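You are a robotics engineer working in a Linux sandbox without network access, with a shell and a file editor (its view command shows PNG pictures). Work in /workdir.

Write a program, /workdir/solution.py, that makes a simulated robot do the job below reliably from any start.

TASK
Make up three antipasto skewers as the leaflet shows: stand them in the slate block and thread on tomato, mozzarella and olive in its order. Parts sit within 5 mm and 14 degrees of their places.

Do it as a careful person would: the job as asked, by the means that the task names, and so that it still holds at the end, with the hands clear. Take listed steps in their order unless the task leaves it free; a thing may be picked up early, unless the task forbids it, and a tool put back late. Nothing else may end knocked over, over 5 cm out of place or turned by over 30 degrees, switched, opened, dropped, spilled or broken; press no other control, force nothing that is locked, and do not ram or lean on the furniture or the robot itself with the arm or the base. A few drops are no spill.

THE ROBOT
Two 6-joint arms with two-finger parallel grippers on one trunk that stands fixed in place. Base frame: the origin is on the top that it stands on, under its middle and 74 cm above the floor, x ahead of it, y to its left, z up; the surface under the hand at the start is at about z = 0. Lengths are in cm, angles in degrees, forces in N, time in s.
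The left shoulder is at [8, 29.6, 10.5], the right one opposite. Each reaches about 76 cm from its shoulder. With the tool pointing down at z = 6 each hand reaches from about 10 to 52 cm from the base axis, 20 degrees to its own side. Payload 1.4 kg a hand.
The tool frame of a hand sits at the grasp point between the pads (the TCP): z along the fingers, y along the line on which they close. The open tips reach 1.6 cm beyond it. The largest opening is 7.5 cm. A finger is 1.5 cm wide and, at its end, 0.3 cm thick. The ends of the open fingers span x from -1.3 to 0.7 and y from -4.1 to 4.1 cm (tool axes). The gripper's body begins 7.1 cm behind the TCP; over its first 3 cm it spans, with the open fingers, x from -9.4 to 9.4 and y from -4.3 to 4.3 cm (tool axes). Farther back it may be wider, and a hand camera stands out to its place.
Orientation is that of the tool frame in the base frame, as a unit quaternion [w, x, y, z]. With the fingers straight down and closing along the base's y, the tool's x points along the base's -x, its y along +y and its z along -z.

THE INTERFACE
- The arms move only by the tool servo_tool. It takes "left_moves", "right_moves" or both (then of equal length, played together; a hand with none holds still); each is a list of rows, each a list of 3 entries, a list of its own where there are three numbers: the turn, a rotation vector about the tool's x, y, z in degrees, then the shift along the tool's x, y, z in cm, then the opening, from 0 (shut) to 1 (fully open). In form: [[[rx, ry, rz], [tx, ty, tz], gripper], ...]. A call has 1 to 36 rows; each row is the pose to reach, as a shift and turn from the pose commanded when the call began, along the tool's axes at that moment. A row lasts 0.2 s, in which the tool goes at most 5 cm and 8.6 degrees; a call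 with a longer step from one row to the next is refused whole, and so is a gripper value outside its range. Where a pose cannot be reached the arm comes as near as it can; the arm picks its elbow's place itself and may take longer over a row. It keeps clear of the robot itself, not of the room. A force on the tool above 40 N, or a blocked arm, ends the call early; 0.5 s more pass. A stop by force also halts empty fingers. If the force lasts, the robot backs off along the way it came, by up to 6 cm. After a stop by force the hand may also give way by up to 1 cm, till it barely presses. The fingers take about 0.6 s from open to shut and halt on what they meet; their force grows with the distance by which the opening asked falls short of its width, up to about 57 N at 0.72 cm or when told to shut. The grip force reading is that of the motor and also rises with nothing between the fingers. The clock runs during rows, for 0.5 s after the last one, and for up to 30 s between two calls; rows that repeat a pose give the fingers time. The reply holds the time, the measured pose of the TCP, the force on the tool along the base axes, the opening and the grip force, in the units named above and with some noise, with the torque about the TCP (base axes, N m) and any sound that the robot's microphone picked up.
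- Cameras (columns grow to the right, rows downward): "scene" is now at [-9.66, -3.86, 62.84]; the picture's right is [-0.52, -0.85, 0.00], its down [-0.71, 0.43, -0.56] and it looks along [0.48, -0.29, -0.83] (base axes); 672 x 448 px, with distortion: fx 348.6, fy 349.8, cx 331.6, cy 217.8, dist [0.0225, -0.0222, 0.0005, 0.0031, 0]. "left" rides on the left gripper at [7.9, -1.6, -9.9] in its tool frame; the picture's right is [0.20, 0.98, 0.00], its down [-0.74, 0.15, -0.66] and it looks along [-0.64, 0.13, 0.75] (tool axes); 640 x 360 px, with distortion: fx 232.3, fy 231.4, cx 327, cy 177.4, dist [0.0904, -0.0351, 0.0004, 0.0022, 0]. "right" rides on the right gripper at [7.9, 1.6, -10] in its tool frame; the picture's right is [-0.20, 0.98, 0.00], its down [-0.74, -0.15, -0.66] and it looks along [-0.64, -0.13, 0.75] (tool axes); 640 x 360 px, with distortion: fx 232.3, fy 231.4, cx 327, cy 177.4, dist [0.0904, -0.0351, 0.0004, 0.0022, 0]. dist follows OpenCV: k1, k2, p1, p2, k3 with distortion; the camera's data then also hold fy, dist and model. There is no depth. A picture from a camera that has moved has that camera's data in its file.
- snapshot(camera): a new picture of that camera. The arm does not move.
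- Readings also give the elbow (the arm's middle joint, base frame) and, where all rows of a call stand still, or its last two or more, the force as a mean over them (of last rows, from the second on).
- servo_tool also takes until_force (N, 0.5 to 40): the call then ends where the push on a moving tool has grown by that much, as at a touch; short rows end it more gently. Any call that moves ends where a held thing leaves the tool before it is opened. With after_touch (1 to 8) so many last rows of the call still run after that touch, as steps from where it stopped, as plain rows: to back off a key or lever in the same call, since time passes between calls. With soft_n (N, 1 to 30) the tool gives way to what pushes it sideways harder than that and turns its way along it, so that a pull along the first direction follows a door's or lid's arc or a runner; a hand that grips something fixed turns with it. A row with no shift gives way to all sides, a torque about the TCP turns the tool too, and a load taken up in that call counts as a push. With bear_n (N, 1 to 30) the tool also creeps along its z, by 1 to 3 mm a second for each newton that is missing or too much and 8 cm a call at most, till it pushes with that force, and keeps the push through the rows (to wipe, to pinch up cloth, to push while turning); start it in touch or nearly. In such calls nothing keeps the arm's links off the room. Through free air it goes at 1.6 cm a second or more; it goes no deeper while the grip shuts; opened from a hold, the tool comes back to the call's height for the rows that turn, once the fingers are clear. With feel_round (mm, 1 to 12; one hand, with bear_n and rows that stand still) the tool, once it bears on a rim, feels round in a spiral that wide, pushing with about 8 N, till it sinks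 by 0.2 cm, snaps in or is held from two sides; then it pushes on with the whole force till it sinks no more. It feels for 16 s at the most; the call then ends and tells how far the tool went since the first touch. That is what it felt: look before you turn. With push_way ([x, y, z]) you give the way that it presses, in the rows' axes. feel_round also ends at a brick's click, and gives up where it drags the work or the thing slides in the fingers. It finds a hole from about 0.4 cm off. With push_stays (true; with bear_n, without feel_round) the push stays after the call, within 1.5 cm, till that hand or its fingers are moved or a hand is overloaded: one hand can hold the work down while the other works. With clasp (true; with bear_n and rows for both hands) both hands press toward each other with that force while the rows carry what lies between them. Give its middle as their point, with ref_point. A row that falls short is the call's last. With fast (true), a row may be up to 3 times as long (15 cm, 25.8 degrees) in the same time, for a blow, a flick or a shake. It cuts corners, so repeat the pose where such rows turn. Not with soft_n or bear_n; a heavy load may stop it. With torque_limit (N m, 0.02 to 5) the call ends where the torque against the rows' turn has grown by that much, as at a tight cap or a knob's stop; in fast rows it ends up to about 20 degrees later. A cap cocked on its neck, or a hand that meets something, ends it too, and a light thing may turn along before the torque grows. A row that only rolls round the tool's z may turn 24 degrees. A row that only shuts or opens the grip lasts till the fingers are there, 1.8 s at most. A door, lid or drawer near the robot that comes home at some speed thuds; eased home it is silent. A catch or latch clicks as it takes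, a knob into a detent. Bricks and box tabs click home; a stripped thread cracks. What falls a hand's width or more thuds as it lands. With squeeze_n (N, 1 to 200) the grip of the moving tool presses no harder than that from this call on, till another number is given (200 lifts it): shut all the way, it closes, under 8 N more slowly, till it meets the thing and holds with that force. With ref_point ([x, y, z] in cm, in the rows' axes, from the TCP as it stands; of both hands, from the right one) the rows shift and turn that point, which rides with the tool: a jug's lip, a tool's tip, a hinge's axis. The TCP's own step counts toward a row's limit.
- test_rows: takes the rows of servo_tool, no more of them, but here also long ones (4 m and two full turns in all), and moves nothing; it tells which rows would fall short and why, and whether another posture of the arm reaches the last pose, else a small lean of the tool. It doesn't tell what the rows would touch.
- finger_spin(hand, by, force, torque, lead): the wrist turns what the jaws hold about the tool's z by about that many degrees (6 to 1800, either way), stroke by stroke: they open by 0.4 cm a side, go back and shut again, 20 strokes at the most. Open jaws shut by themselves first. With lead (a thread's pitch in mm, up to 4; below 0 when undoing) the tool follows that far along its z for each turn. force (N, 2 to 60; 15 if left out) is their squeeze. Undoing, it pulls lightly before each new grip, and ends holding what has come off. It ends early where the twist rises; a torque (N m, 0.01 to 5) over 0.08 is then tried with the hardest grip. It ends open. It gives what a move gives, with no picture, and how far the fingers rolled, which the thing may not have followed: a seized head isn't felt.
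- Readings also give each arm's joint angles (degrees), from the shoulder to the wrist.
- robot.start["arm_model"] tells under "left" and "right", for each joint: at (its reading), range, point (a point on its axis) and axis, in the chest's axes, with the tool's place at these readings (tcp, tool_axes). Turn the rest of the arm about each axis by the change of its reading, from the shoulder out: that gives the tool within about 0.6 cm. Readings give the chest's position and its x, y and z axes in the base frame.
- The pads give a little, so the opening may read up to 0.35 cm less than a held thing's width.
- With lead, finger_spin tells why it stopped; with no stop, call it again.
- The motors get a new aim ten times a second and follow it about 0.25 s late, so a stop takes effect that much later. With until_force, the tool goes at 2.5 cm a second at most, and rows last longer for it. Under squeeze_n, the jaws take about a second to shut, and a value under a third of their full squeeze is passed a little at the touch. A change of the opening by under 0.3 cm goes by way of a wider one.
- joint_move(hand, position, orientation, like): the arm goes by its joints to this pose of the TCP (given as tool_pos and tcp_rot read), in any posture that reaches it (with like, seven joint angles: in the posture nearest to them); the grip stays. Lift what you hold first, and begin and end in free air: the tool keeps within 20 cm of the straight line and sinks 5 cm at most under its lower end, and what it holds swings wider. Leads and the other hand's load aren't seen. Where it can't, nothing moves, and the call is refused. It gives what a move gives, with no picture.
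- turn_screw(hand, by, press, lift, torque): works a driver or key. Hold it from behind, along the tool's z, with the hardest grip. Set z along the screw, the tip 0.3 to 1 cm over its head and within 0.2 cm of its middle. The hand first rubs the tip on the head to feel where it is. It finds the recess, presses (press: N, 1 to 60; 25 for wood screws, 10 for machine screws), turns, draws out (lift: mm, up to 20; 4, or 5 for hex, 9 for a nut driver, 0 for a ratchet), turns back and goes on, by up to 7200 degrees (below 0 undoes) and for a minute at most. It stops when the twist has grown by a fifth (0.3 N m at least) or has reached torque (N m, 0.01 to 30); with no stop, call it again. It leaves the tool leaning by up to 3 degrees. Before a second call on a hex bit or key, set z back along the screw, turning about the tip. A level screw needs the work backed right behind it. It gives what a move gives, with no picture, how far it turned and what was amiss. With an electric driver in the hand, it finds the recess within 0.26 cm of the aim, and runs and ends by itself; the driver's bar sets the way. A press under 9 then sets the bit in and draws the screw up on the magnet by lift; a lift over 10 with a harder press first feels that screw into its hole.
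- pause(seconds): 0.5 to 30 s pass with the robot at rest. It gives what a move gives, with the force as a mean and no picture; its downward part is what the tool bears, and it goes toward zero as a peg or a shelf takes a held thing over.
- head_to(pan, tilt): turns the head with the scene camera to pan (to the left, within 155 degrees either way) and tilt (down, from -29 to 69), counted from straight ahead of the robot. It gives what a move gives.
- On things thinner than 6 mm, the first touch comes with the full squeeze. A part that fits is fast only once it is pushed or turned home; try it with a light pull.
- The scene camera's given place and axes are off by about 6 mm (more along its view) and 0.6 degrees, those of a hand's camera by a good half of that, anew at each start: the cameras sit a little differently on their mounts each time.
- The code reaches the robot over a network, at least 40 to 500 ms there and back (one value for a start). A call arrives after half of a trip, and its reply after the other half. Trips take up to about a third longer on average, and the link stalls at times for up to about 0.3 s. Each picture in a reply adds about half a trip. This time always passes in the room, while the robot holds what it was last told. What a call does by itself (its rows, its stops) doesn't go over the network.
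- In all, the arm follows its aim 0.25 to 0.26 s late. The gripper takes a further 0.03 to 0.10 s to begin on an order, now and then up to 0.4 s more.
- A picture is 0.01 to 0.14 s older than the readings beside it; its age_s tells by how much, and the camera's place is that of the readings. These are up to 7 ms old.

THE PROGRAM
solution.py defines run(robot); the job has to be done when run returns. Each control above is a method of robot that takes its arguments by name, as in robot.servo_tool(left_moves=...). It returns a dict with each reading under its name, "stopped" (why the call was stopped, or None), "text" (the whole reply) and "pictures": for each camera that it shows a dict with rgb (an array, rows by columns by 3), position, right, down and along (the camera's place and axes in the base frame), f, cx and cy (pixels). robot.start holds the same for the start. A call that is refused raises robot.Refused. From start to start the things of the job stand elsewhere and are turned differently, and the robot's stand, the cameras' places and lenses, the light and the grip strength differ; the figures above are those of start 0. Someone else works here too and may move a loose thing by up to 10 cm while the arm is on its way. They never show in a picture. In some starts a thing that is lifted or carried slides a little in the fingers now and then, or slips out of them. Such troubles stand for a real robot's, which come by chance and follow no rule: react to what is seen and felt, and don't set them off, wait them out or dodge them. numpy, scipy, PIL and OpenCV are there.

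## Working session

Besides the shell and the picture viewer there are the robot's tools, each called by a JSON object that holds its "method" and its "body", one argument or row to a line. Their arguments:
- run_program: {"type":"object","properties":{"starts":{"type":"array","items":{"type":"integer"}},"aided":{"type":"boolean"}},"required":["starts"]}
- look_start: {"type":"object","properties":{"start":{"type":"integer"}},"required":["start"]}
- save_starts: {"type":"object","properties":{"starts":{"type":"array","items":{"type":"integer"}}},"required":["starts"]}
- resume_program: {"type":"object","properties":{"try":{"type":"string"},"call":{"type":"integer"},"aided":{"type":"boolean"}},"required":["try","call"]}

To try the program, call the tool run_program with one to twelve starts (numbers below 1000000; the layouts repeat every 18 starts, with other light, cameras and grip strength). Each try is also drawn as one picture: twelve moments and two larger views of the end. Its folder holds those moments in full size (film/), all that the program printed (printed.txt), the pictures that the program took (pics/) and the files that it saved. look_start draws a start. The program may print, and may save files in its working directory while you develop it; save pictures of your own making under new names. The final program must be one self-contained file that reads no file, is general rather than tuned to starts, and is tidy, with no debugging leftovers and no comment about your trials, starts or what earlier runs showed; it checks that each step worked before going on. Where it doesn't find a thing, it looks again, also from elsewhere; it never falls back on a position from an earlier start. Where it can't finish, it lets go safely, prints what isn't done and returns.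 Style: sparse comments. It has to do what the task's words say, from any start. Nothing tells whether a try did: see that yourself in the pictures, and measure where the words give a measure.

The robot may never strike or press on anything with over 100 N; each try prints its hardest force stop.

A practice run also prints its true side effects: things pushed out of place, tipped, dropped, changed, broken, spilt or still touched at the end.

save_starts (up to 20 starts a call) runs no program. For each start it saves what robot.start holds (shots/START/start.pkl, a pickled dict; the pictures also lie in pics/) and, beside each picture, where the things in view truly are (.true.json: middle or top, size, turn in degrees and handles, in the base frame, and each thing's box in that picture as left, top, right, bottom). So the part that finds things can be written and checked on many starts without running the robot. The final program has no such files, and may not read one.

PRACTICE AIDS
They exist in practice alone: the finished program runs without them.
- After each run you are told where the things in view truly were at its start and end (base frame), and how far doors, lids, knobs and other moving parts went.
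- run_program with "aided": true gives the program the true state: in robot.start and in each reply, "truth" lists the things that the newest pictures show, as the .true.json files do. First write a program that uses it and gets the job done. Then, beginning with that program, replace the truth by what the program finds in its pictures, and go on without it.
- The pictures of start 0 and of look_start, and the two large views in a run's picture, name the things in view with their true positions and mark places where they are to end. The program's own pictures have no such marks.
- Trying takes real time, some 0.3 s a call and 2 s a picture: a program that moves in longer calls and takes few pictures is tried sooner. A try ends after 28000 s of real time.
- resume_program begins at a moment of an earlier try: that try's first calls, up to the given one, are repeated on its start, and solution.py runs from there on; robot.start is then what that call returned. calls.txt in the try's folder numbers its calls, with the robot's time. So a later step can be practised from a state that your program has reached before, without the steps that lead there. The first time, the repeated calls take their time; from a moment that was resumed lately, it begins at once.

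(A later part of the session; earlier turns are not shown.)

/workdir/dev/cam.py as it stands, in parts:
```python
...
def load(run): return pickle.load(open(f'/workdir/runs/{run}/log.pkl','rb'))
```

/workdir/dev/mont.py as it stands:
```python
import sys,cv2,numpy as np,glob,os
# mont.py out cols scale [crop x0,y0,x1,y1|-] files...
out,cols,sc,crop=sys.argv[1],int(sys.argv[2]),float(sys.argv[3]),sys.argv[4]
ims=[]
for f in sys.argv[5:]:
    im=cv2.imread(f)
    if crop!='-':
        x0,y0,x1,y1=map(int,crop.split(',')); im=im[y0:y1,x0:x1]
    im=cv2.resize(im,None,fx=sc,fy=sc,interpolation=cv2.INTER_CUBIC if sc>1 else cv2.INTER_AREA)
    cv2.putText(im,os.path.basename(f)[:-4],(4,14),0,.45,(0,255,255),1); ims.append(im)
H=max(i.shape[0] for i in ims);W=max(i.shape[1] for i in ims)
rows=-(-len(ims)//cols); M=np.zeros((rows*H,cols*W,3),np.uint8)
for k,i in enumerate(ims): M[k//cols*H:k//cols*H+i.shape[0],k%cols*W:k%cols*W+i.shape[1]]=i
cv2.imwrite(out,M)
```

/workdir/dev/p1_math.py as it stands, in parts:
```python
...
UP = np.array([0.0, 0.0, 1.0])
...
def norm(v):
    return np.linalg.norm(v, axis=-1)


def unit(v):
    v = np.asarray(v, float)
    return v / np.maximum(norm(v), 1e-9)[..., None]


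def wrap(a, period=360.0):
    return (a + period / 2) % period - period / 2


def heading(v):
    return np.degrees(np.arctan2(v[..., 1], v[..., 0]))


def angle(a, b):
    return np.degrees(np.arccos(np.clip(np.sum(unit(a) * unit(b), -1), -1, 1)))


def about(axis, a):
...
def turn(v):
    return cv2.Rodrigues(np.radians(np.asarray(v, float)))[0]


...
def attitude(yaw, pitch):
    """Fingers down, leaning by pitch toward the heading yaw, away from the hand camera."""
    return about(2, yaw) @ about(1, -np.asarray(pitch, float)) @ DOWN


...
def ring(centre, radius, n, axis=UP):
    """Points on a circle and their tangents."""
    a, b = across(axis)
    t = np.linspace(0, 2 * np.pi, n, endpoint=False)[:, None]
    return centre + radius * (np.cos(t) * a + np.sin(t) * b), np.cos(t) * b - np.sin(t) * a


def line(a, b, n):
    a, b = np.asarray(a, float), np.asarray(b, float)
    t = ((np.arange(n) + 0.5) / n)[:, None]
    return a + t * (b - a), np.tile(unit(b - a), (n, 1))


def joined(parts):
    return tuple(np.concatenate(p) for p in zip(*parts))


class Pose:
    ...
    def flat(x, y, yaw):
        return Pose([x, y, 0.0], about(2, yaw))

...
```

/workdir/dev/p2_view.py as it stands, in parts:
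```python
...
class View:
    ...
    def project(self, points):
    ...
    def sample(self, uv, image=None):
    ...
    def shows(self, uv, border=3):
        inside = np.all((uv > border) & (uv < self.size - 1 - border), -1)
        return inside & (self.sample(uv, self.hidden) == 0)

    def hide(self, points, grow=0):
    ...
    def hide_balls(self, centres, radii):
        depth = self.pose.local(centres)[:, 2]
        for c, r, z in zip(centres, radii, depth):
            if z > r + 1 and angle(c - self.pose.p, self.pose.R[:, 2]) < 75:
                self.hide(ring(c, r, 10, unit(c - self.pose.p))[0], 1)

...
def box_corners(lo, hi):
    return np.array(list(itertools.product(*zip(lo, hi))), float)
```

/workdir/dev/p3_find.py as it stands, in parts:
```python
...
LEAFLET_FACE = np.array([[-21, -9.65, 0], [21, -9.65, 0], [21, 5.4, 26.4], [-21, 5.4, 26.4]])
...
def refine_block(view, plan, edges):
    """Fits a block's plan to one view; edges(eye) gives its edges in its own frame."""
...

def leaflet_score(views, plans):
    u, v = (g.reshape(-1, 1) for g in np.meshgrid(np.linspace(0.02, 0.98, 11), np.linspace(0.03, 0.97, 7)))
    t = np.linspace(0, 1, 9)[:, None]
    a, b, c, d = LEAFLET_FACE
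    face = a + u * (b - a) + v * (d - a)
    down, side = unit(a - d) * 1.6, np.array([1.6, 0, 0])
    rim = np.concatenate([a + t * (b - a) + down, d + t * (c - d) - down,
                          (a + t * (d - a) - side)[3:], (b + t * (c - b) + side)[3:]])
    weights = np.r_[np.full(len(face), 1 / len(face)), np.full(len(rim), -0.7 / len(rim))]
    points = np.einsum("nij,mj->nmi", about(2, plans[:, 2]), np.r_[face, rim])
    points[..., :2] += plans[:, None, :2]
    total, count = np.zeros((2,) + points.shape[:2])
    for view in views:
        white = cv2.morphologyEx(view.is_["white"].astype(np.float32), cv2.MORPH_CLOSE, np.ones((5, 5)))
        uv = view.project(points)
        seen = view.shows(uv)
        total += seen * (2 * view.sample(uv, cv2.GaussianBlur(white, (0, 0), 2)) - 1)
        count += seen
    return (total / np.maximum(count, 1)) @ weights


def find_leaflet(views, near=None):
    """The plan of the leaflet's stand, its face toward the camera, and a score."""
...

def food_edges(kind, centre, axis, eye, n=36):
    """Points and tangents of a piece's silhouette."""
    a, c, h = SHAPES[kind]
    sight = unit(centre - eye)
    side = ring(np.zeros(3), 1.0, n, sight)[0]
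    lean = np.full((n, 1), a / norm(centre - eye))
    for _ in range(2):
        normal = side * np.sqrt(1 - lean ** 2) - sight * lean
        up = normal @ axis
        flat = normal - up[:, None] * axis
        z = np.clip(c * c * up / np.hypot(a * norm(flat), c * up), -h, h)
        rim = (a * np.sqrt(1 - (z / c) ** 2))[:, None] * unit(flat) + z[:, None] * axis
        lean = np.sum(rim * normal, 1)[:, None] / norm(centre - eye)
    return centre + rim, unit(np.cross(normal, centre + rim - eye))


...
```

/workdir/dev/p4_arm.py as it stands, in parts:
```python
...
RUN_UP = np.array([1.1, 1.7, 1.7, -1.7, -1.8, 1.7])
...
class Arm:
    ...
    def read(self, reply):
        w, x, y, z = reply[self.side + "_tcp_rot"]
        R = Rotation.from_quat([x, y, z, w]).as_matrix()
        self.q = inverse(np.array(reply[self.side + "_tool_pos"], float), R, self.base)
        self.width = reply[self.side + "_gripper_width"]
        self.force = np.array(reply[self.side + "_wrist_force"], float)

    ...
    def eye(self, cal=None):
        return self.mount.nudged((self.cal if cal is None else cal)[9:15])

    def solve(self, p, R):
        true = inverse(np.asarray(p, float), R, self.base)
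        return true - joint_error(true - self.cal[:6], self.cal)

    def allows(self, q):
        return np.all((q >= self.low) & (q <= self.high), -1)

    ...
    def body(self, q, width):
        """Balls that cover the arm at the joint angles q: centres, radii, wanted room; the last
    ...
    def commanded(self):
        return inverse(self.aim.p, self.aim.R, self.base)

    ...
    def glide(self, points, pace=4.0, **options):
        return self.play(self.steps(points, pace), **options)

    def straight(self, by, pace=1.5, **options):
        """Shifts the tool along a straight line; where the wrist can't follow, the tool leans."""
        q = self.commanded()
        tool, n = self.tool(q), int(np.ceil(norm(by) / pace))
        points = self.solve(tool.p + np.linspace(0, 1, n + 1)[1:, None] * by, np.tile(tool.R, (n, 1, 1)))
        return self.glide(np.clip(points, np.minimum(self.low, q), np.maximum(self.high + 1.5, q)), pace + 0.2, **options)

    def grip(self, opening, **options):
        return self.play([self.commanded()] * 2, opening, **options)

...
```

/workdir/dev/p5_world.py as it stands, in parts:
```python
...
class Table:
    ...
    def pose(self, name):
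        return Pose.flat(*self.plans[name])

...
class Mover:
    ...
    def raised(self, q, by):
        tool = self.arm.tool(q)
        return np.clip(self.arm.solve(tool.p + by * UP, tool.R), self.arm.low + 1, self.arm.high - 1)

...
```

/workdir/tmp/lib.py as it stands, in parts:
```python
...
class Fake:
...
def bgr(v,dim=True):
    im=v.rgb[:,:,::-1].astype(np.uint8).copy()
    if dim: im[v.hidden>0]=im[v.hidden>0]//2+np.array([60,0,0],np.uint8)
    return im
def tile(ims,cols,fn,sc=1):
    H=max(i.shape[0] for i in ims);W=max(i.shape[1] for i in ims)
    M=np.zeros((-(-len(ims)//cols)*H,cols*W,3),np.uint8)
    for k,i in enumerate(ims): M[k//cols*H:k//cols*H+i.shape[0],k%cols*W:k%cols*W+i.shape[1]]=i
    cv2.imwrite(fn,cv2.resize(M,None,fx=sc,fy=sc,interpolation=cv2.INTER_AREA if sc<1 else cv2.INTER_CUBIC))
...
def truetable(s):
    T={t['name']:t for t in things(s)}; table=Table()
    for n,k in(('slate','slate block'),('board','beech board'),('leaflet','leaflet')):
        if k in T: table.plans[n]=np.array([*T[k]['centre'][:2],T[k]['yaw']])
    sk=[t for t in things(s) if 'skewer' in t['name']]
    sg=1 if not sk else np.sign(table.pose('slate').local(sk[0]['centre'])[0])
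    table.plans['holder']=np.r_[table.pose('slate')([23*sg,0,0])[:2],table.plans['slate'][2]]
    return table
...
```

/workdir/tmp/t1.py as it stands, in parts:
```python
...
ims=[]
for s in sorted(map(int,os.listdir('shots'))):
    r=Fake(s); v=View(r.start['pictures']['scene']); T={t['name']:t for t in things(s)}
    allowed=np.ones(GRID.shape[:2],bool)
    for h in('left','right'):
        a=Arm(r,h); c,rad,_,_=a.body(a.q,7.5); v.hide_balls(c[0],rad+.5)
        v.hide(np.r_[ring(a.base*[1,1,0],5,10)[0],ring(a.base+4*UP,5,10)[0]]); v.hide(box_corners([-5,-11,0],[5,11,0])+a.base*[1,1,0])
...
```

{"method": "run_program", "body": {
  "starts": [4,5,7,9,11,17],
  "aided": true
}}

```text
start 4: the program ran to its end; ended at 21 s after 10 calls; force stops 0; side effects: none; picture: runs/012_start4/film.png
truly, at the start (base frame, cm): cherry tomato middle [34.6, -18.0, 1.3], turned 1.0 degrees; mozzarella ball middle [42.1, -20.9, 1.3], turned -112.0 degrees; pitted olive middle [14.4, -8.0, 1.4], turned -103.0 degrees; pitted olive middle [13.4, -30.7, 1.4], turned -33.0 degrees; mozzarella ball middle [17.3, 4.2, 2.5], turned -6.0 degrees; cherry tomato middle [23.6, 13.7, 1.3], turned -104.0 degrees; buffet skewer middle [26.5, -53.5, 7.3], turned -90.0 degrees; cherry tomato middle [42.7, 10.8, 1.3], turned -47.0 degrees; mozzarella ball middle [11.5, -0.1, 1.3], turned 53.0 degrees; pitted olive middle [19.6, -35.0, 1.4], turned 102.0 degrees; slate block middle [26.5, -25.0, 1.4], turned -90.0 degrees; leaflet middle [60.5, -21.3, 13.3], turned -78.0 degrees; green olives jar middle [69.5, 30.0, 8.0], turned -83.0 degrees; mozzarella tub middle [68.7, 15.0, 3.8], turned -99.0 degrees; beech board middle [23.2, -0.8, 0.6], turned -78.0 degrees
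truly, at the end (base frame, cm): cherry tomato middle [34.6, -18.0, 1.3], turned 1.0 degrees; mozzarella ball middle [42.1, -20.9, 1.3], turned -112.0 degrees; pitted olive middle [14.4, -8.0, 1.4], turned -103.0 degrees; mozzarella ball middle [17.3, 4.2, 2.5], turned -6.0 degrees; cherry tomato middle [23.6, 13.7, 1.3], turned -104.0 degrees; cherry tomato middle [42.7, 10.8, 1.3], turned -47.0 degrees; mozzarella ball middle [11.5, -0.1, 1.3], turned 53.0 degrees; slate block middle [26.5, -25.0, 1.4], turned -90.0 degrees

start 5: the program ran to its end; ended at 22 s after 10 calls; force stops 1, the hardest at 40 N; side effects: none; picture: runs/012_start5/film.png
truly, at the start (base frame, cm): buffet skewer middle [24.0, 14.8, 7.3], turned -135.0 degrees; cherry tomato middle [63.8, 42.2, 1.3], turned -72.0 degrees; mozzarella ball middle [49.6, 41.4, 2.5], turned -11.0 degrees; pitted olive middle [38.5, 12.0, 1.4], turned 97.0 degrees; buffet skewer middle [20.2, 11.0, 7.3], turned -135.0 degrees; pitted olive middle [35.3, 15.6, 1.4], turned 0.0 degrees; mozzarella ball middle [29.3, 38.6, 1.3], turned 132.0 degrees; cherry tomato middle [72.5, 40.7, 1.3], turned -31.0 degrees; buffet skewer middle [16.3, 7.1, 7.3], turned -135.0 degrees; cherry tomato middle [50.4, 30.1, 1.3], turned -73.0 degrees; mozzarella ball middle [44.8, 49.5, 2.5], turned -137.0 degrees; pitted olive middle [62.2, 30.1, 1.4], turned 156.0 degrees; balsamic bottle middle [25.4, -42.4, 11.8], turned -132.0 degrees; slate block middle [36.4, 27.2, 1.4], turned -135.0 degrees; beech board middle [50.8, 48.0, 0.6], turned -137.0 degrees; leaflet middle [55.3, -1.6, 13.3], turned -136.0 degrees
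truly, at the end (base frame, cm): buffet skewer middle [24.0, 14.8, 7.3], turned -135.0 degrees; cherry tomato middle [63.8, 42.2, 1.3], turned -72.0 degrees; mozzarella ball middle [49.6, 41.4, 2.5], turned -11.0 degrees; pitted olive middle [38.5, 12.0, 1.4], turned 97.0 degrees; buffet skewer middle [20.2, 11.0, 7.3], turned -135.0 degrees; pitted olive middle [35.3, 15.6, 1.4], turned 0.0 degrees; mozzarella ball middle [29.3, 38.6, 1.3], turned 132.0 degrees; cherry tomato middle [72.5, 40.7, 1.3], turned -31.0 degrees; buffet skewer middle [16.3, 7.1, 7.3], turned -135.0 degrees; cherry tomato middle [50.4, 30.1, 1.3], turned -73.0 degrees; mozzarella ball middle [44.8, 49.5, 2.5], turned -137.0 degrees; pitted olive middle [62.2, 30.1, 1.4], turned 156.0 degrees; semola packet middle [-0.4, -70.4, 8.5], turned -128.0 degrees; slate block middle [36.4, 27.2, 1.4], turned -135.0 degrees; beech board middle [50.8, 48.0, 0.6], turned -137.0 degrees

start 7: the program ran to its end; ended at 17 s after 10 calls; force stops 0; side effects: none; picture: runs/012_start7/film.png
truly, at the start (base frame, cm): buffet skewer middle [14.8, -17.0, 7.3], turned 135.0 degrees; cherry tomato middle [39.5, -26.5, 1.3], turned 52.0 degrees; mozzarella ball middle [20.6, -47.4, 1.3], turned 157.0 degrees; pitted olive middle [31.0, -16.1, 1.4], turned -123.0 degrees; buffet skewer middle [11.0, -13.1, 7.3], turned 135.0 degrees; pitted olive middle [31.7, -21.2, 1.4], turned 120.0 degrees; mozzarella ball middle [51.4, -44.6, 2.5], turned -118.0 degrees; cherry tomato middle [52.3, -57.9, 1.3], turned 155.0 degrees; buffet skewer middle [7.1, -9.2, 7.3], turned 135.0 degrees; cherry tomato middle [42.9, -32.8, 1.3], turned -176.0 degrees; mozzarella ball middle [32.0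, -58.6, 1.3], turned 69.0 degrees; pitted olive middle [31.9, -51.9, 1.4], turned 30.0 degrees; leaflet middle [-0.2, -51.1, 13.3], turned 138.0 degrees; mozzarella tub middle [25.7, -87.5, 3.8], turned 126.0 degrees; beech board middle [42.4, -48.1, 0.6], turned 135.0 degrees; slate block middle [27.2, -29.3, 1.4], turned 135.0 degrees
truly, at the end (base frame, cm): buffet skewer middle [14.8, -17.0, 7.3], turned 135.0 degrees; cherry tomato middle [39.5, -26.5, 1.3], turned 52.0 degrees; pitted olive middle [31.0, -16.1, 1.4], turned -123.0 degrees; buffet skewer middle [11.0, -13.1, 7.3], turned 135.0 degrees; pitted olive middle [31.7, -21.2, 1.4], turned 120.0 degrees; cherry tomato middle [52.3, -57.9, 1.3], turned 155.0 degrees; buffet skewer middle [7.1, -9.2, 7.3], turned 135.0 degrees; cherry tomato middle [42.9, -32.8, 1.3], turned -176.0 degrees; mozzarella ball middle [32.0, -58.6, 1.3], turned 69.0 degrees; leaflet middle [-0.2, -51.1, 13.3], turned 138.0 degrees; slate block middle [27.2, -29.3, 1.4], turned 135.0 degrees; beech board middle [42.4, -48.1, 0.6], turned 135.0 degrees

start 9: the program ran to its end; ended at 17 s after 10 calls; force stops 1, the hardest at 40 N; side effects: none; picture: runs/012_start9/film.png
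truly, at the start (base frame, cm): cherry tomato middle [31.8, -5.3, 1.3], turned 117.0 degrees; mozzarella ball middle [48.1, -22.1, 1.3], turned 170.0 degrees; pitted olive middle [26.0, -32.2, 1.4], turned -151.0 degrees; pitted olive middle [37.5, -39.0, 1.4], turned -94.0 degrees; mozzarella ball middle [34.2, -35.5, 1.3], turned -144.0 degrees; cherry tomato middle [13.6, -2.5, 1.3], turned 22.0 degrees; buffet skewer middle [56.6, -47.4, 7.3], turned -45.0 degrees; cherry tomato middle [38.7, -13.9, 1.3], turned 11.0 degrees; mozzarella ball middle [11.0, -17.5, 1.3], turned -83.0 degrees; pitted olive middle [28.5, 1.5, 1.4], turned 102.0 degrees; slate block middle [36.4, -27.2, 1.4], turned -45.0 degrees; mozzarella tub middle [38.0, 30.9, 3.8], turned -54.0 degrees; green olives jar middle [27.9, 42.1, 8.0], turned -38.0 degrees; leaflet middle [54.6, -5.8, 13.3], turned -45.0 degrees; beech board middle [21.3, -9.6, 0.6], turned -46.0 degrees
truly, at the end (base frame, cm): cherry tomato middle [31.8, -5.3, 1.3], turned 117.0 degrees; buffet skewer middle [52.7, -43.5, 7.3], turned -45.0 degrees; cherry tomato middle [13.6, -2.5, 1.3], turned 22.0 degrees; buffet skewer middle [56.6, -47.4, 7.3], turned -45.0 degrees; cherry tomato middle [38.7, -13.9, 1.3], turned 11.0 degrees; pitted olive middle [28.5, 1.5, 1.4], turned 102.0 degrees; mozzarella tub middle [38.0, 30.9, 3.8], turned -54.0 degrees; green olives jar middle [27.9, 42.1, 8.0], turned -38.0 degrees; slate block middle [36.4, -27.2, 1.4], turned -45.0 degrees; leaflet middle [54.6, -5.8, 13.3], turned -45.0 degrees

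start 11: the program ran to its end; ended at 18 s after 10 calls; force stops 1, the hardest at 40 N; side effects: none; picture: runs/012_start11/film.png
truly, at the start (base frame, cm): buffet skewer middle [45.3, -36.1, 7.3], turned -45.0 degrees; cherry tomato middle [19.2, -25.5, 1.3], turned 134.0 degrees; mozzarella ball middle [8.1, 4.7, 1.3], turned -6.0 degrees; pitted olive middle [25.8, -32.9, 1.4], turned -31.0 degrees; pitted olive middle [24.4, 0.9, 2.6], turned -179.0 degrees; mozzarella ball middle [12.9, -19.2, 1.3], turned 107.0 degrees; cherry tomato middle [27.7, 7.2, 1.3], turned -134.0 degrees; buffet skewer middle [53.0, -43.8, 7.3], turned -45.0 degrees; cherry tomato middle [32.3, -11.2, 1.3], turned -25.0 degrees; mozzarella ball middle [37.8, -15.3, 1.3], turned -51.0 degrees; pitted olive middle [39.0, -8.2, 1.4], turned 48.0 degrees; mozzarella tub middle [34.4, 34.4, 3.8], turned -54.0 degrees; slate block middle [32.9, -23.7, 1.4], turned -45.0 degrees; green olives jar middle [24.4, 45.6, 8.0], turned -38.0 degrees; leaflet middle [58.2, -7.3, 13.3], turned -41.0 degrees; beech board middle [18.9, -4.4, 0.6], turned -53.0 degrees
truly, at the end (base frame, cm): mozzarella ball middle [8.1, 4.7, 1.3], turned -6.0 degrees; pitted olive middle [24.4, 0.9, 2.6], turned -179.0 degrees; cherry tomato middle [27.7, 7.2, 1.3], turned -134.0 degrees; buffet skewer middle [53.0, -43.8, 7.3], turned -45.0 degrees; cherry tomato middle [32.3, -11.2, 1.3], turned -25.0 degrees; mozzarella ball middle [37.8, -15.3, 1.3], turned -51.0 degrees; pitted olive middle [39.0, -8.2, 1.4], turned 48.0 degrees; green olives jar middle [24.4, 45.6, 8.0], turned -38.0 degrees; mozzarella tub middle [34.4, 34.4, 3.8], turned -54.0 degrees; grissini box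 middle [-5.9, 74.7, 12.0], turned -54.0 degrees; slate block middle [32.9, -23.7, 1.4], turned -45.0 degrees

start 17: the program ran to its end; ended at 19 s after 10 calls; force stops 1, the hardest at 41 N; side effects: none; picture: runs/012_start17/film.png
truly, at the start (base frame, cm): buffet skewer middle [24.0, 14.8, 7.3], turned -135.0 degrees; cherry tomato middle [51.6, 45.3, 2.5], turned 145.0 degrees; mozzarella ball middle [66.1, 49.0, 1.3], turned -179.0 degrees; pitted olive middle [70.0, 43.0, 1.4], turned 32.0 degrees; buffet skewer middle [20.2, 11.0, 7.3], turned -135.0 degrees; pitted olive middle [36.1, 16.8, 1.4], turned 124.0 degrees; mozzarella ball middle [29.4, 34.9, 1.3], turned 166.0 degrees; cherry tomato middle [38.7, 48.5, 1.3], turned 114.0 degrees; buffet skewer middle [16.3, 7.1, 7.3], turned -135.0 degrees; cherry tomato middle [45.7, 18.0, 1.3], turned -120.0 degrees; mozzarella ball middle [38.1, 44.3, 1.4], turned -21.0 degrees; pitted olive middle [48.0, 41.4, 2.6], turned 142.0 degrees; leaflet middle [50.6, -2.2, 13.3], turned -147.0 degrees; balsamic bottle middle [25.4, -42.4, 11.8], turned -132.0 degrees; slate block middle [36.4, 27.2, 1.4], turned -135.0 degrees; beech board middle [55.2, 42.4, 0.6], turned -135.0 degrees
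truly, at the end (base frame, cm): buffet skewer middle [24.0, 14.8, 7.3], turned -135.0 degrees; cherry tomato middle [51.6, 45.3, 2.5], turned 145.0 degrees; mozzarella ball middle [66.1, 49.0, 1.3], turned -179.0 degrees; pitted olive middle [70.0, 43.0, 1.4], turned 32.0 degrees; buffet skewer middle [20.2, 11.0, 7.3], turned -135.0 degrees; pitted olive middle [36.1, 16.8, 1.4], turned 124.0 degrees; mozzarella ball middle [29.4, 34.9, 1.3], turned 166.0 degrees; cherry tomato middle [38.7, 48.5, 1.3], turned 114.0 degrees; buffet skewer middle [16.3, 7.1, 7.3], turned -135.0 degrees; cherry tomato middle [45.7, 18.0, 1.3], turned -120.0 degrees; mozzarella ball middle [38.1, 44.3, 1.4], turned -21.0 degrees; pitted olive middle [48.0, 41.4, 2.6], turned 142.0 degrees; leaflet middle [50.6, -2.2, 13.3], turned -147.0 degrees; slate block middle [36.4, 27.2, 1.4], turned -135.0 degrees
```

```bash
cd /workdir; for s in 4 5 7 9 11 17; do echo == $s; cut -c1-330 runs/012_start$s/out.txt; done; python3 dev/mont.py tmp/a.png 3 0.7 - runs/012_start{9,5}/pics/0*[1-9]_scene.png runs/012_start9/pics/010_scene.png 2>&1 | tail -1; ls runs/012_start9/pics runs/012_start9/film; cut -c1-200 runs/012_start9/calls.txt
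```

```text
== 4
None [ 54.6  -11.36  71.58  84.27  -0.03   0.12] [20.75 50.76 31.63]
None [-55.21 -11.76  71.88  83.44  -0.22   0.61] [ 20.6  -51.04  31.8 ]
== 5
None [ 54.77 -11.28  71.22  84.59   0.35   0.14] [20.56 50.81 31.72]
   call 3 servo_tool stopped: stopped in row 11 (right hand): the force on the tool passed its limit at 40 N (the readings are from after the stop); the commanded pose is now the measured one
None [-54.74 -11.86  72.03  83.93   0.26   0.31] [ 20.73 -50.66  31.67]
== 7
None [ 55.01 -11.24  71.03  84.43   0.23  -0.26] [20.58 50.91 31.83]
None [-55.15 -11.54  71.57  84.54  -0.59  -0.33] [ 20.29 -50.87  31.66]
== 9
   call 2 servo_tool stopped: stopped in row 9 (left hand): the force on the tool passed its limit at 40 N (the readings are from after the stop); the commanded pose is now the measured one
stopped in row 9 (left hand): the force on the tool passed its limit at 40 N (the readings are from after the stop); the commanded pose is now the measured one [  8.96  14.53  48.87  91.21 -26.57  -5.22] [40.17 27.49 30.54]
None [-54.68 -11.72  72.26  83.02  -0.69   0.7 ] [ 20.77 -51.1   31.67]
== 11
   call 1 servo_tool stopped: stopped in row 11 (left hand): the force on the tool passed its limit at 40 N (the readings are from after the stop); the commanded pose is now the measured one
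None [ 54.89 -11.83  70.99  84.79  -0.38   0.89] [20.49 50.54 32.02]
None [-54.11 -11.98  71.87  84.61  -0.26   0.28] [ 20.66 -50.35  31.68]
== 17
None [ 55.1  -11.35  70.98  84.28   0.81   0.35] [20.38 51.07 31.93]
   call 4 servo_tool stopped: stopped in row 9 (right hand): the force on the tool passed its limit at 41 N (the readings are from after the stop); the commanded pose is now the measured one
stopped in row 9 (right hand): the force on the tool passed its limit at 41 N (the readings are from after the stop); the commanded pose is now the measured one [-6.57 17.37 44.91 86.98 29.46  3.41] [ 42.85 -25.78  31.45]

runs/012_start9/film:
00_0s.png
01_0s.png
02_7s.png
03_7s.png
04_13s.png
05_13s.png
06_15s.png
07_15s.png
08_17s.png
09_17s.png
10_17s.png
11_17s.png

runs/012_start9/pics:
000_left.json
000_left.png
000_right.json
000_right.png
000_scene.json
000_scene.png
007_scene.json
007_scene.png
009_scene.json
009_scene.png
011_scene.json
011_scene.png
1 2.5 s servo_tool
2 4.9 s servo_tool
3 7.5 s servo_tool
4 10.8 s servo_tool
5 12.4 s head_to
6 12.6 s snapshot
7 14.5 s head_to
8 14.7 s snapshot
9 16.6 s head_to
10 16.8 s snapshot
```

View /workdir/runs/012_start9/film.png

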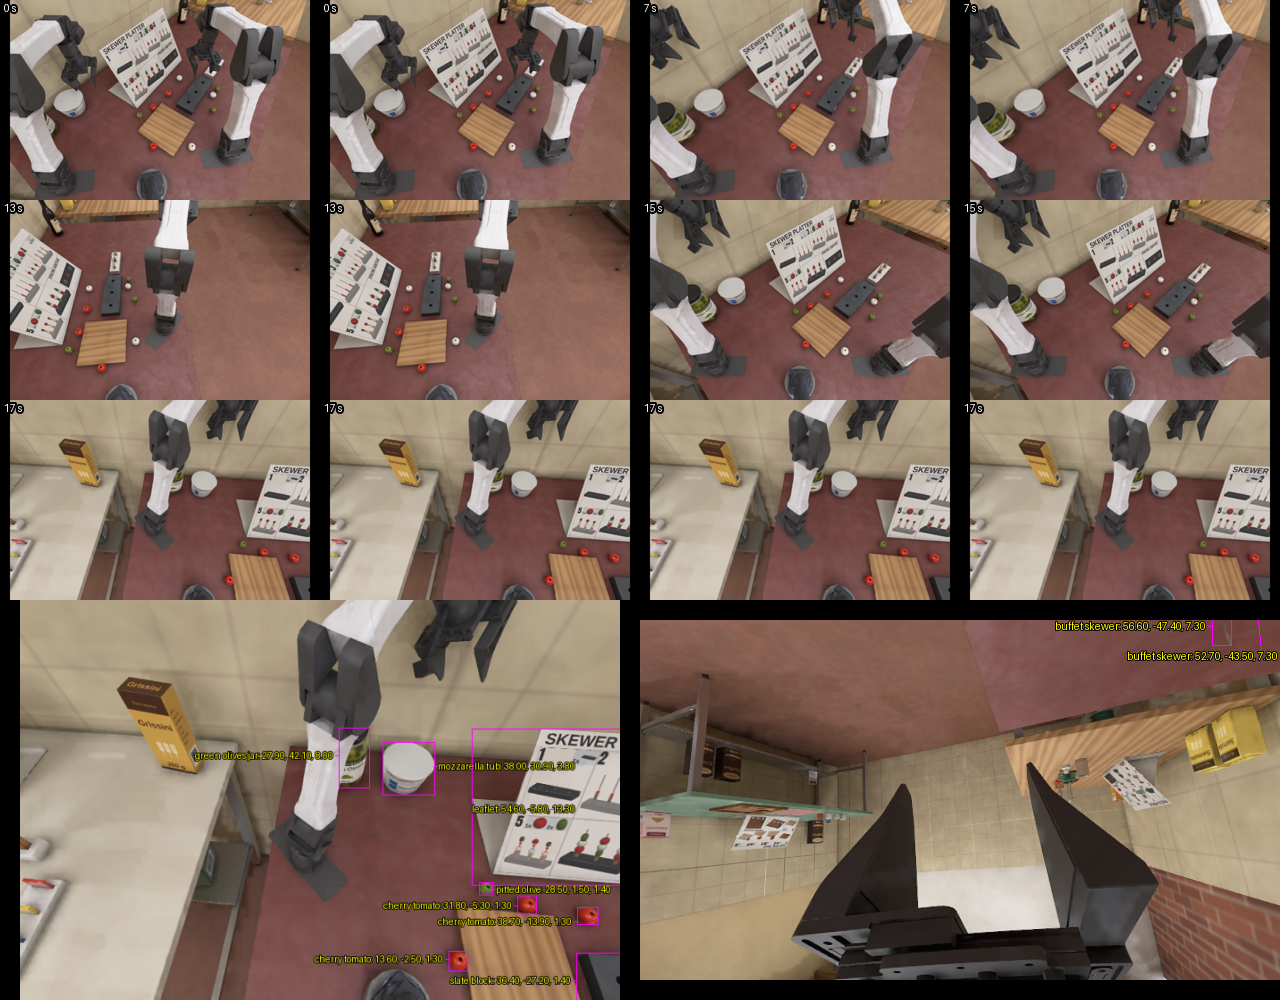

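```bash
cd /workdir; python3 - <<'E'
s=open('/workdir/dev/p4_arm.py').read()
old=s[s.index('    def straight('):s.index('    def grip(')]
new='''    def straight(self, by, pace=1.5, **options):
        tool, n = self.tool(self.commanded()), int(np.ceil(norm(by) / pace))
        points = [self.reach(tool.p + t * by, tool.R) for t in np.linspace(0, 1, n + 1)[1:]]
        return self.glide(points, pace + 0.2, **options)

'''
s=s.replace(old,new)
s=s.replace('''    def allows(self''','''    def reach(self, p, R):
        """Like solve, but the tool leans outward as far as the wrist or the reach makes it."""
        for _ in range(40):
            q = self.solve(p, R)
            if q[3] < self.high[3] + 1.5 and q[2] > self.low[2] - 3:
                break
            R = turn(about(2, q[0]) @ [0, -1.5, 0]) @ R
        return np.clip(q, self.low - 3, self.high + 1.5)

    def allows(self''')
open('/workdir/dev/p4_arm.py','w').write(s)
s=open('/workdir/dev/p5_world.py').read()
s=s.replace("np.clip(self.arm.solve(tool.p + by * UP, tool.R), self.arm.low + 1, self.arm.high - 1)","np.clip(self.arm.reach(tool.p + by * UP, tool.R), self.arm.low, self.arm.high)")
open('/workdir/dev/p5_world.py','w').write(s)
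E
cat > tmp/t5.py <<'E'
from lib import *
import lib
def hide_robot(view, arms):
    for arm in arms:
        centres, radii, _, _ = arm.body(arm.q, arm.width)
        view.hide_balls(centres[0], radii + 0.7)
        foot = arm.base * [1, 1, 0]
        view.hide(np.r_[ring(foot, 5, 10)[0], ring(arm.base + 4 * UP, 5, 10)[0]])
        view.hide(box_corners([-4.5, -11, 0], [4.5, 11, 0]) + foot)
    view.hide(np.r_[ring(np.zeros(3), 6.5, 10)[0], ring(np.array([-9, 0, 40]), 3, 10)[0]])
ims=[]
for s in (4,5,7,9,11,17):
    r=Fake(s); arms=[Arm(r,h) for h in('left','right')]; V=[View(r.start['pictures']['scene'])]; hide_robot(V[0],arms)
    for d in pickle.load(open(f'runs/012_start{s}/survey.pkl','rb')):
        for a,q in zip(arms,d['q']): a.q=q
        v=View(d['pic']); hide_robot(v,arms); V.append(v)
    tab=truetable(s); lf,sc=find_leaflet(V[1:]); print(s,lf-tab.plans['leaflet'],sc,leaflet_score(V[1:],tab.plans['leaflet'][None]))
    v=max(V[1:],key=lambda v:v.shows(v.project(Pose.flat(*tab.plans['leaflet'])(LEAFLET_FACE))).sum()-angle(v.pose.R[:,2],np.r_[lf[:2],10]-v.pose.p)/100)
    im=bgr(v); m=v.is_['white']; im[m]=im[m]//2+np.array([0,100,0],np.uint8)
    cv2.polylines(im,[v.project(tab.pose('leaflet')(LEAFLET_FACE)).round().astype(np.int32)],True,(0,0,255),1); ims.append(im)
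tile(ims,2,'tmp/a.png')
E
python3 tmp/t5.py
```

```text
4 [24.  75.3 73. ] 0.8009070501944207 [0.47]
5 [1.7  0.1  0.25] 1.0077327831392682 [0.81]
7 [ 0.7 -0.9 -1.5] 0.7449045030534011 [0.61]
9 [ 1.4 -0.2 -0.5] 1.2342998925100845 [1.14]
11 [ 0.8  -0.2  -0.75] 1.2982381056109373 [1.22]
17 [0.4 0.2 0.5] 1.1927787612797893 [1.18]
```

View /workdir/tmp/a.png

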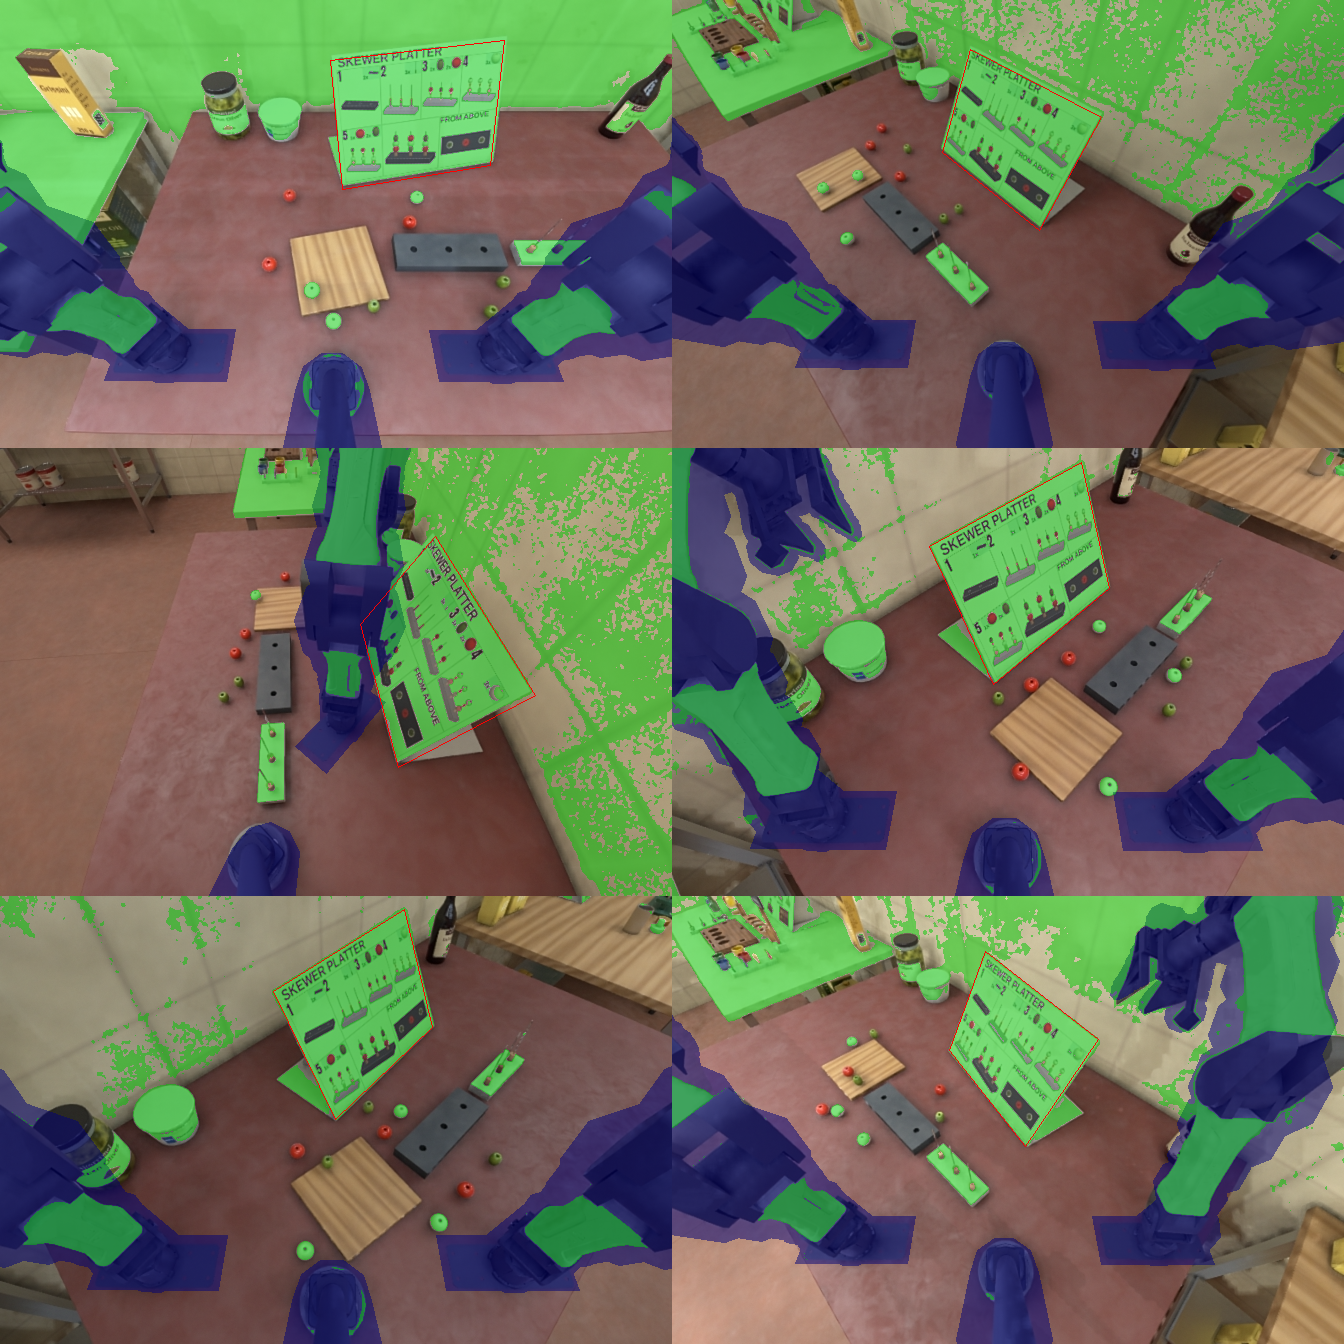

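```bash
cd /workdir; python3 - <<'E'
t=open('/workdir/dev/p3_find.py').read()
old=t[t.index('def leaflet_score'):t.index('def food_edges')]
new='''def printed(view):
    """1 where the view shows white paper with print on it, else -1."""
    white = view.is_["white"].astype(np.uint8)
    grey = view.rgb.min(2)
    paper = cv2.morphologyEx(grey, cv2.MORPH_CLOSE, np.ones((13, 13)))
    sheet = cv2.morphologyEx(white, cv2.MORPH_CLOSE, np.ones((13, 13))) > 0
    ink = cv2.GaussianBlur(((grey < 0.7 * paper) & sheet).astype(np.float32), (0, 0), 7)
    return cv2.GaussianBlur(2 * sheet * np.clip(ink / 0.04, 0.2, 1).astype(np.float32) - 1, (0, 0), 2)


def leaflet_score(views, images, plans):
    u, v = (g.reshape(-1, 1) for g in np.meshgrid(np.linspace(0.03, 0.97, 11), np.linspace(0.05, 0.95, 7)))
    t = np.linspace(0, 1, 9)[:, None]
    a, b, c, d = LEAFLET_FACE
    face = a + u * (b - a) + v * (d - a)
    down, side = unit(a - d) * 2, np.array([2, 0, 0])
    rim = np.concatenate([a + t * (b - a) + down, a + t * (b - a) + 2 * down, d + t * (c - d) - down,
                          (a + t * (d - a) - side)[3:], (b + t * (c - b) + side)[3:]])
    weights = np.r_[np.full(len(face), 0.6 / len(face)), np.full(len(rim), -0.4 / len(rim))]
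    points = np.einsum("nij,mj->nmi", about(2, plans[:, 2]), np.r_[face, rim])
    points[..., :2] += plans[:, None, :2]
    total, count = np.zeros((2,) + points.shape[:2])
    for view, image in zip(views, images):
        uv = view.project(points)
        seen = view.shows(uv)
        total += seen * view.sample(uv, image)
        count += seen
    return (total / np.maximum(count, 1)) @ weights


def leaflet_edges(_):
    return joined([line(a, b, 30) for a, b in zip(LEAFLET_FACE, np.roll(LEAFLET_FACE, -1, 0))])


def find_leaflet(views):
    """The plan of the leaflet's stand, its face toward the camera, and a score."""
    images = [printed(view) for view in views]
    plans = np.array(list(itertools.product(np.arange(-20, 95, 5.0), np.arange(-80, 81, 5.0),
                                            np.arange(-180, 180, 12.0))))
    plans = plans[np.abs(wrap(heading(plans[:, :2] - views[0].pose.p[:2]) - 90 - plans[:, 2])) < 62]
    plans = plans[np.argsort(-leaflet_score(views, images, plans))[:8]]
    steps = np.array(list(itertools.product((-1, 0, 1), repeat=3))) * [1, 1, 2.5]
    for size in (3, 2, 2, 1, 1, 1, 0.5, 0.5):
        tries = plans[:, None] + size * steps
        score = leaflet_score(views, images, tries.reshape(-1, 3)).reshape(len(plans), -1)
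        plans = tries[np.arange(len(plans)), score.argmax(1)]
    return plans[score.max(1).argmax()], float(score.max())


'''
t=t.replace(old,new)
open('/workdir/dev/p3_find.py','w').write(t)
t=open('/workdir/tmp/t5.py').read()
t=t.replace("print(s,lf-tab.plans['leaflet'],sc,leaflet_score(V[1:],tab.plans['leaflet'][None]))","f=max((refine_block(v,lf,leaflet_edges) for v in V[1:]),key=lambda f:f.count);print(s,lf-tab.plans['leaflet'],round(sc,2),f.x-tab.plans['leaflet'],f.share,f.count)")
t+='''
for s in sorted(map(int,os.listdir('shots'))):
    r=Fake(s); arms=[Arm(r,h) for h in('left','right')]; v=View(r.start['pictures']['scene']); hide_robot(v,arms); tab=truetable(s)
    lf,sc=find_leaflet([v]); f=refine_block(v,lf,leaflet_edges); tr=tab.plans.get('leaflet',0); print(s,lf-tr,round(sc,2),f.x-tr,round(f.share,2),f.count)
'''
open('/workdir/tmp/t5.py','w').write(t)
E
python3 tmp/t5.py
```

```text
4 [ 2.5  -0.7  -3.75] 0.76 [ 0.85 -0.43 -2.21] 0.5916666666666667 71
5 [2.7  0.1  2.25] 0.77 [1.35 0.02 1.39] 0.7 84
7 [ 0.2 -1.4 -1. ] 0.51 [ 0.81 -0.52 -0.25] 0.9024390243902439 74
9 [ 1.4  0.3 -1. ] 0.83 [ 0.46 -0.22  0.14] 1.0 120
11 [ 0.8   0.3  -0.75] 0.83 [ 0.04 -0.14 -0.1 ] 0.9083333333333333 109
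17 [0.4 0.2 0.5] 0.81 [-0.49  0.01  0.05] 0.8583333333333333 103
0 [-1.9 -0.2 -1.5] 0.75 [-1.26 -0.22  0.41] 0.61 54
1 [ -0.4  11.4 -88.5] 0.54 [ -0.34  11.73 -88.37] 0.4 34
2 [ 0.4   0.   -0.25] 0.75 [-0.06 -0.52 -0.3 ] 0.88 79
3 [ 0.7 -0.8  1. ] 0.78 [-0.38 -0.92  2.26] 0.66 68
4 [2.5  0.8  0.25] 0.64 [ 1.33 -0.08 -0.12] 0.66 51
5 [2.7  0.1  3.25] 0.77 [1.21 0.1  1.51] 0.72 86
6 [0.4  0.1  1.25] 0.74 [-0.5   0.11 -0.86] 0.73 86
7 [ 0.7  -0.4   0.25] 0.41 [ 0.9  -0.17 -0.12] 0.94 58
8 [1.3 0.  0. ] 0.92 [0.76 0.11 0.29] 0.98 118
9 [ 0.9 -0.2 -0.5] 0.91 [ 0.45 -0.23  0.07] 0.99 119
10 [ 1.1  0.3 -0.5] 0.82 [-0.16 -0.21  0.05] 0.94 113
11 [ 0.3  0.3 -2. ] 0.88 [ 0.11 -0.12 -0.24] 0.94 96
12 [ 67.5  -9.  -50.5] 0.8 [ 67.44  -9.27 -48.87] 0.96 105
13 [ 1.   -0.8   3.75] 0.69 [ 0.56 -0.73  1.92] 0.57 55
14 [ 1.3  -0.1  -1.25] 0.84 [ 0.38 -0.24 -0.71] 0.8 90
15 [ 64.   -14.   -41.25] 0.91 [ 63.9  -14.15 -40.84] 1.0 117
16 [ 0.2  1.  -2. ] 0.53 [-0.75  1.12  0.15] 0.76 54
17 [-0.1   0.2   2.25] 0.76 [-0.62  0.08 -0.57] 0.74 78
18 [ 1.1   1.8  -0.25] 0.75 [0.47 1.15 0.03] 0.77 68
20 [ 2.4 -0.5 -1. ] 0.88 [ 1.74 -0.67 -0.62] 0.59 68
35 [ 0.4  -0.3  -0.25] 0.56 [-0.34 -0.44 -0.55] 0.76 65
1002 [ 1.7 -0.4 -2. ] 0.93 [ 1.24 -0.51 -0.87] 0.99 117
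5003 [-0.1 -0.3  0.5] 0.68 [-1.24 -0.42 -0.36] 0.88 80
```

```bash
cd /workdir; cat > tmp/t6.py <<'E'
from lib import *
arm=Arm(Fake(0),'right')
for pt,yaw,pitch in (((36,-27,16),0,20),((36,-27,16),50,20),((36,-27,16),-50,20),((36,-27,11),0,25),((20,-10,2),0,20),((55,-40,9),0,35),((14,-21,2),0,10),((70,-40,2),0,45),((10,0,2),40,20)):
    pt=np.array(pt,float); R=attitude(heading(pt-arm.base)+yaw,pitch); q=arm.solve(pt,R)
    for off in (np.zeros(3),)+((np.array([3.7,0,8]),) if pt[2]==11 else ()):
        J=np.array([(arm.tool(q+e*.01)(off)-arm.tool(q)(off))/.01 for e in np.eye(6)]).T
        v=RUN_UP-np.linalg.pinv(J[:2])@J[:2]@RUN_UP
        print(pt,yaw,pitch,q.round(),'raw',(J@RUN_UP)@about(2,q[0]),'proj',v,(J@v)[2].round(2))
E
python3 tmp/t6.py
```

```text
[ 36. -27.  16.] 0 20 [ 6. -2. 99. 64. -0.  0.] raw [ 0.26  0.19 -1.58] proj [ 0.83  1.62  2.   -1.36 -1.95  1.66] -1.71
[ 36. -27.  16.] 50 20 [  3.   1.  95.  72.  16. -51.] raw [ 0.15  0.13 -1.61] proj [ 0.92  1.66  1.87 -1.5  -1.91  1.71] -1.68
[ 36. -27.  16.] -50 20 [  8.   1.  95.  72. -16.  51.] raw [ 0.38  0.13 -1.54] proj [ 0.92  1.59  2.12 -1.21 -1.89  1.62] -1.71
[ 36. -27.  11.] 0 25 [  6.  -7. 115.  47.  -0.   0.] raw [-0.05  0.19 -1.58] proj [ 0.83  1.7   1.64 -1.75 -1.95  1.66] -1.55
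[ 36. -27.  11.] 0 25 [  6.  -7. 115.  47.  -0.   0.] raw [-0.31  0.05 -1.58] proj [ 1.05  1.64  1.44 -1.95 -1.84  1.69] -1.38
[ 20. -10.   2.] 0 20 [ 55. -10. 138.  32.   0.  -0.] raw [-0.56  0.08 -1.35] proj [ 0.98  1.55  1.1  -2.12 -1.88  1.68] -0.97
[ 55. -40.   9.] 0 35 [-12.  29.  80.  36.   0.  -0.] raw [-0.12  0.57 -2.17] proj [ 0.52  1.69  1.55 -1.83 -1.99  1.65] -2.05
[ 14. -21.   2.] 0 10 [ 48. -33. 151.  52.  -0.  -0.] raw [-0.44 -0.16 -1.02] proj [ 1.35  1.57  1.22 -2.08 -1.45  1.79] -0.8
[ 70. -40.   2.] 0 45 [-9. 64. 40. 31. -0.  0.] raw [-0.25  0.85 -2.61] proj [ 0.4   1.56  1.37 -2.03 -1.98  1.65] -2.15
[10.  0.  2.] 40 20 [ 80.   5. 124.  36.  13. -40.] raw [-0.66  0.15 -1.55] proj [ 0.89  1.53  1.   -2.19 -1.91  1.62] -1.13
```

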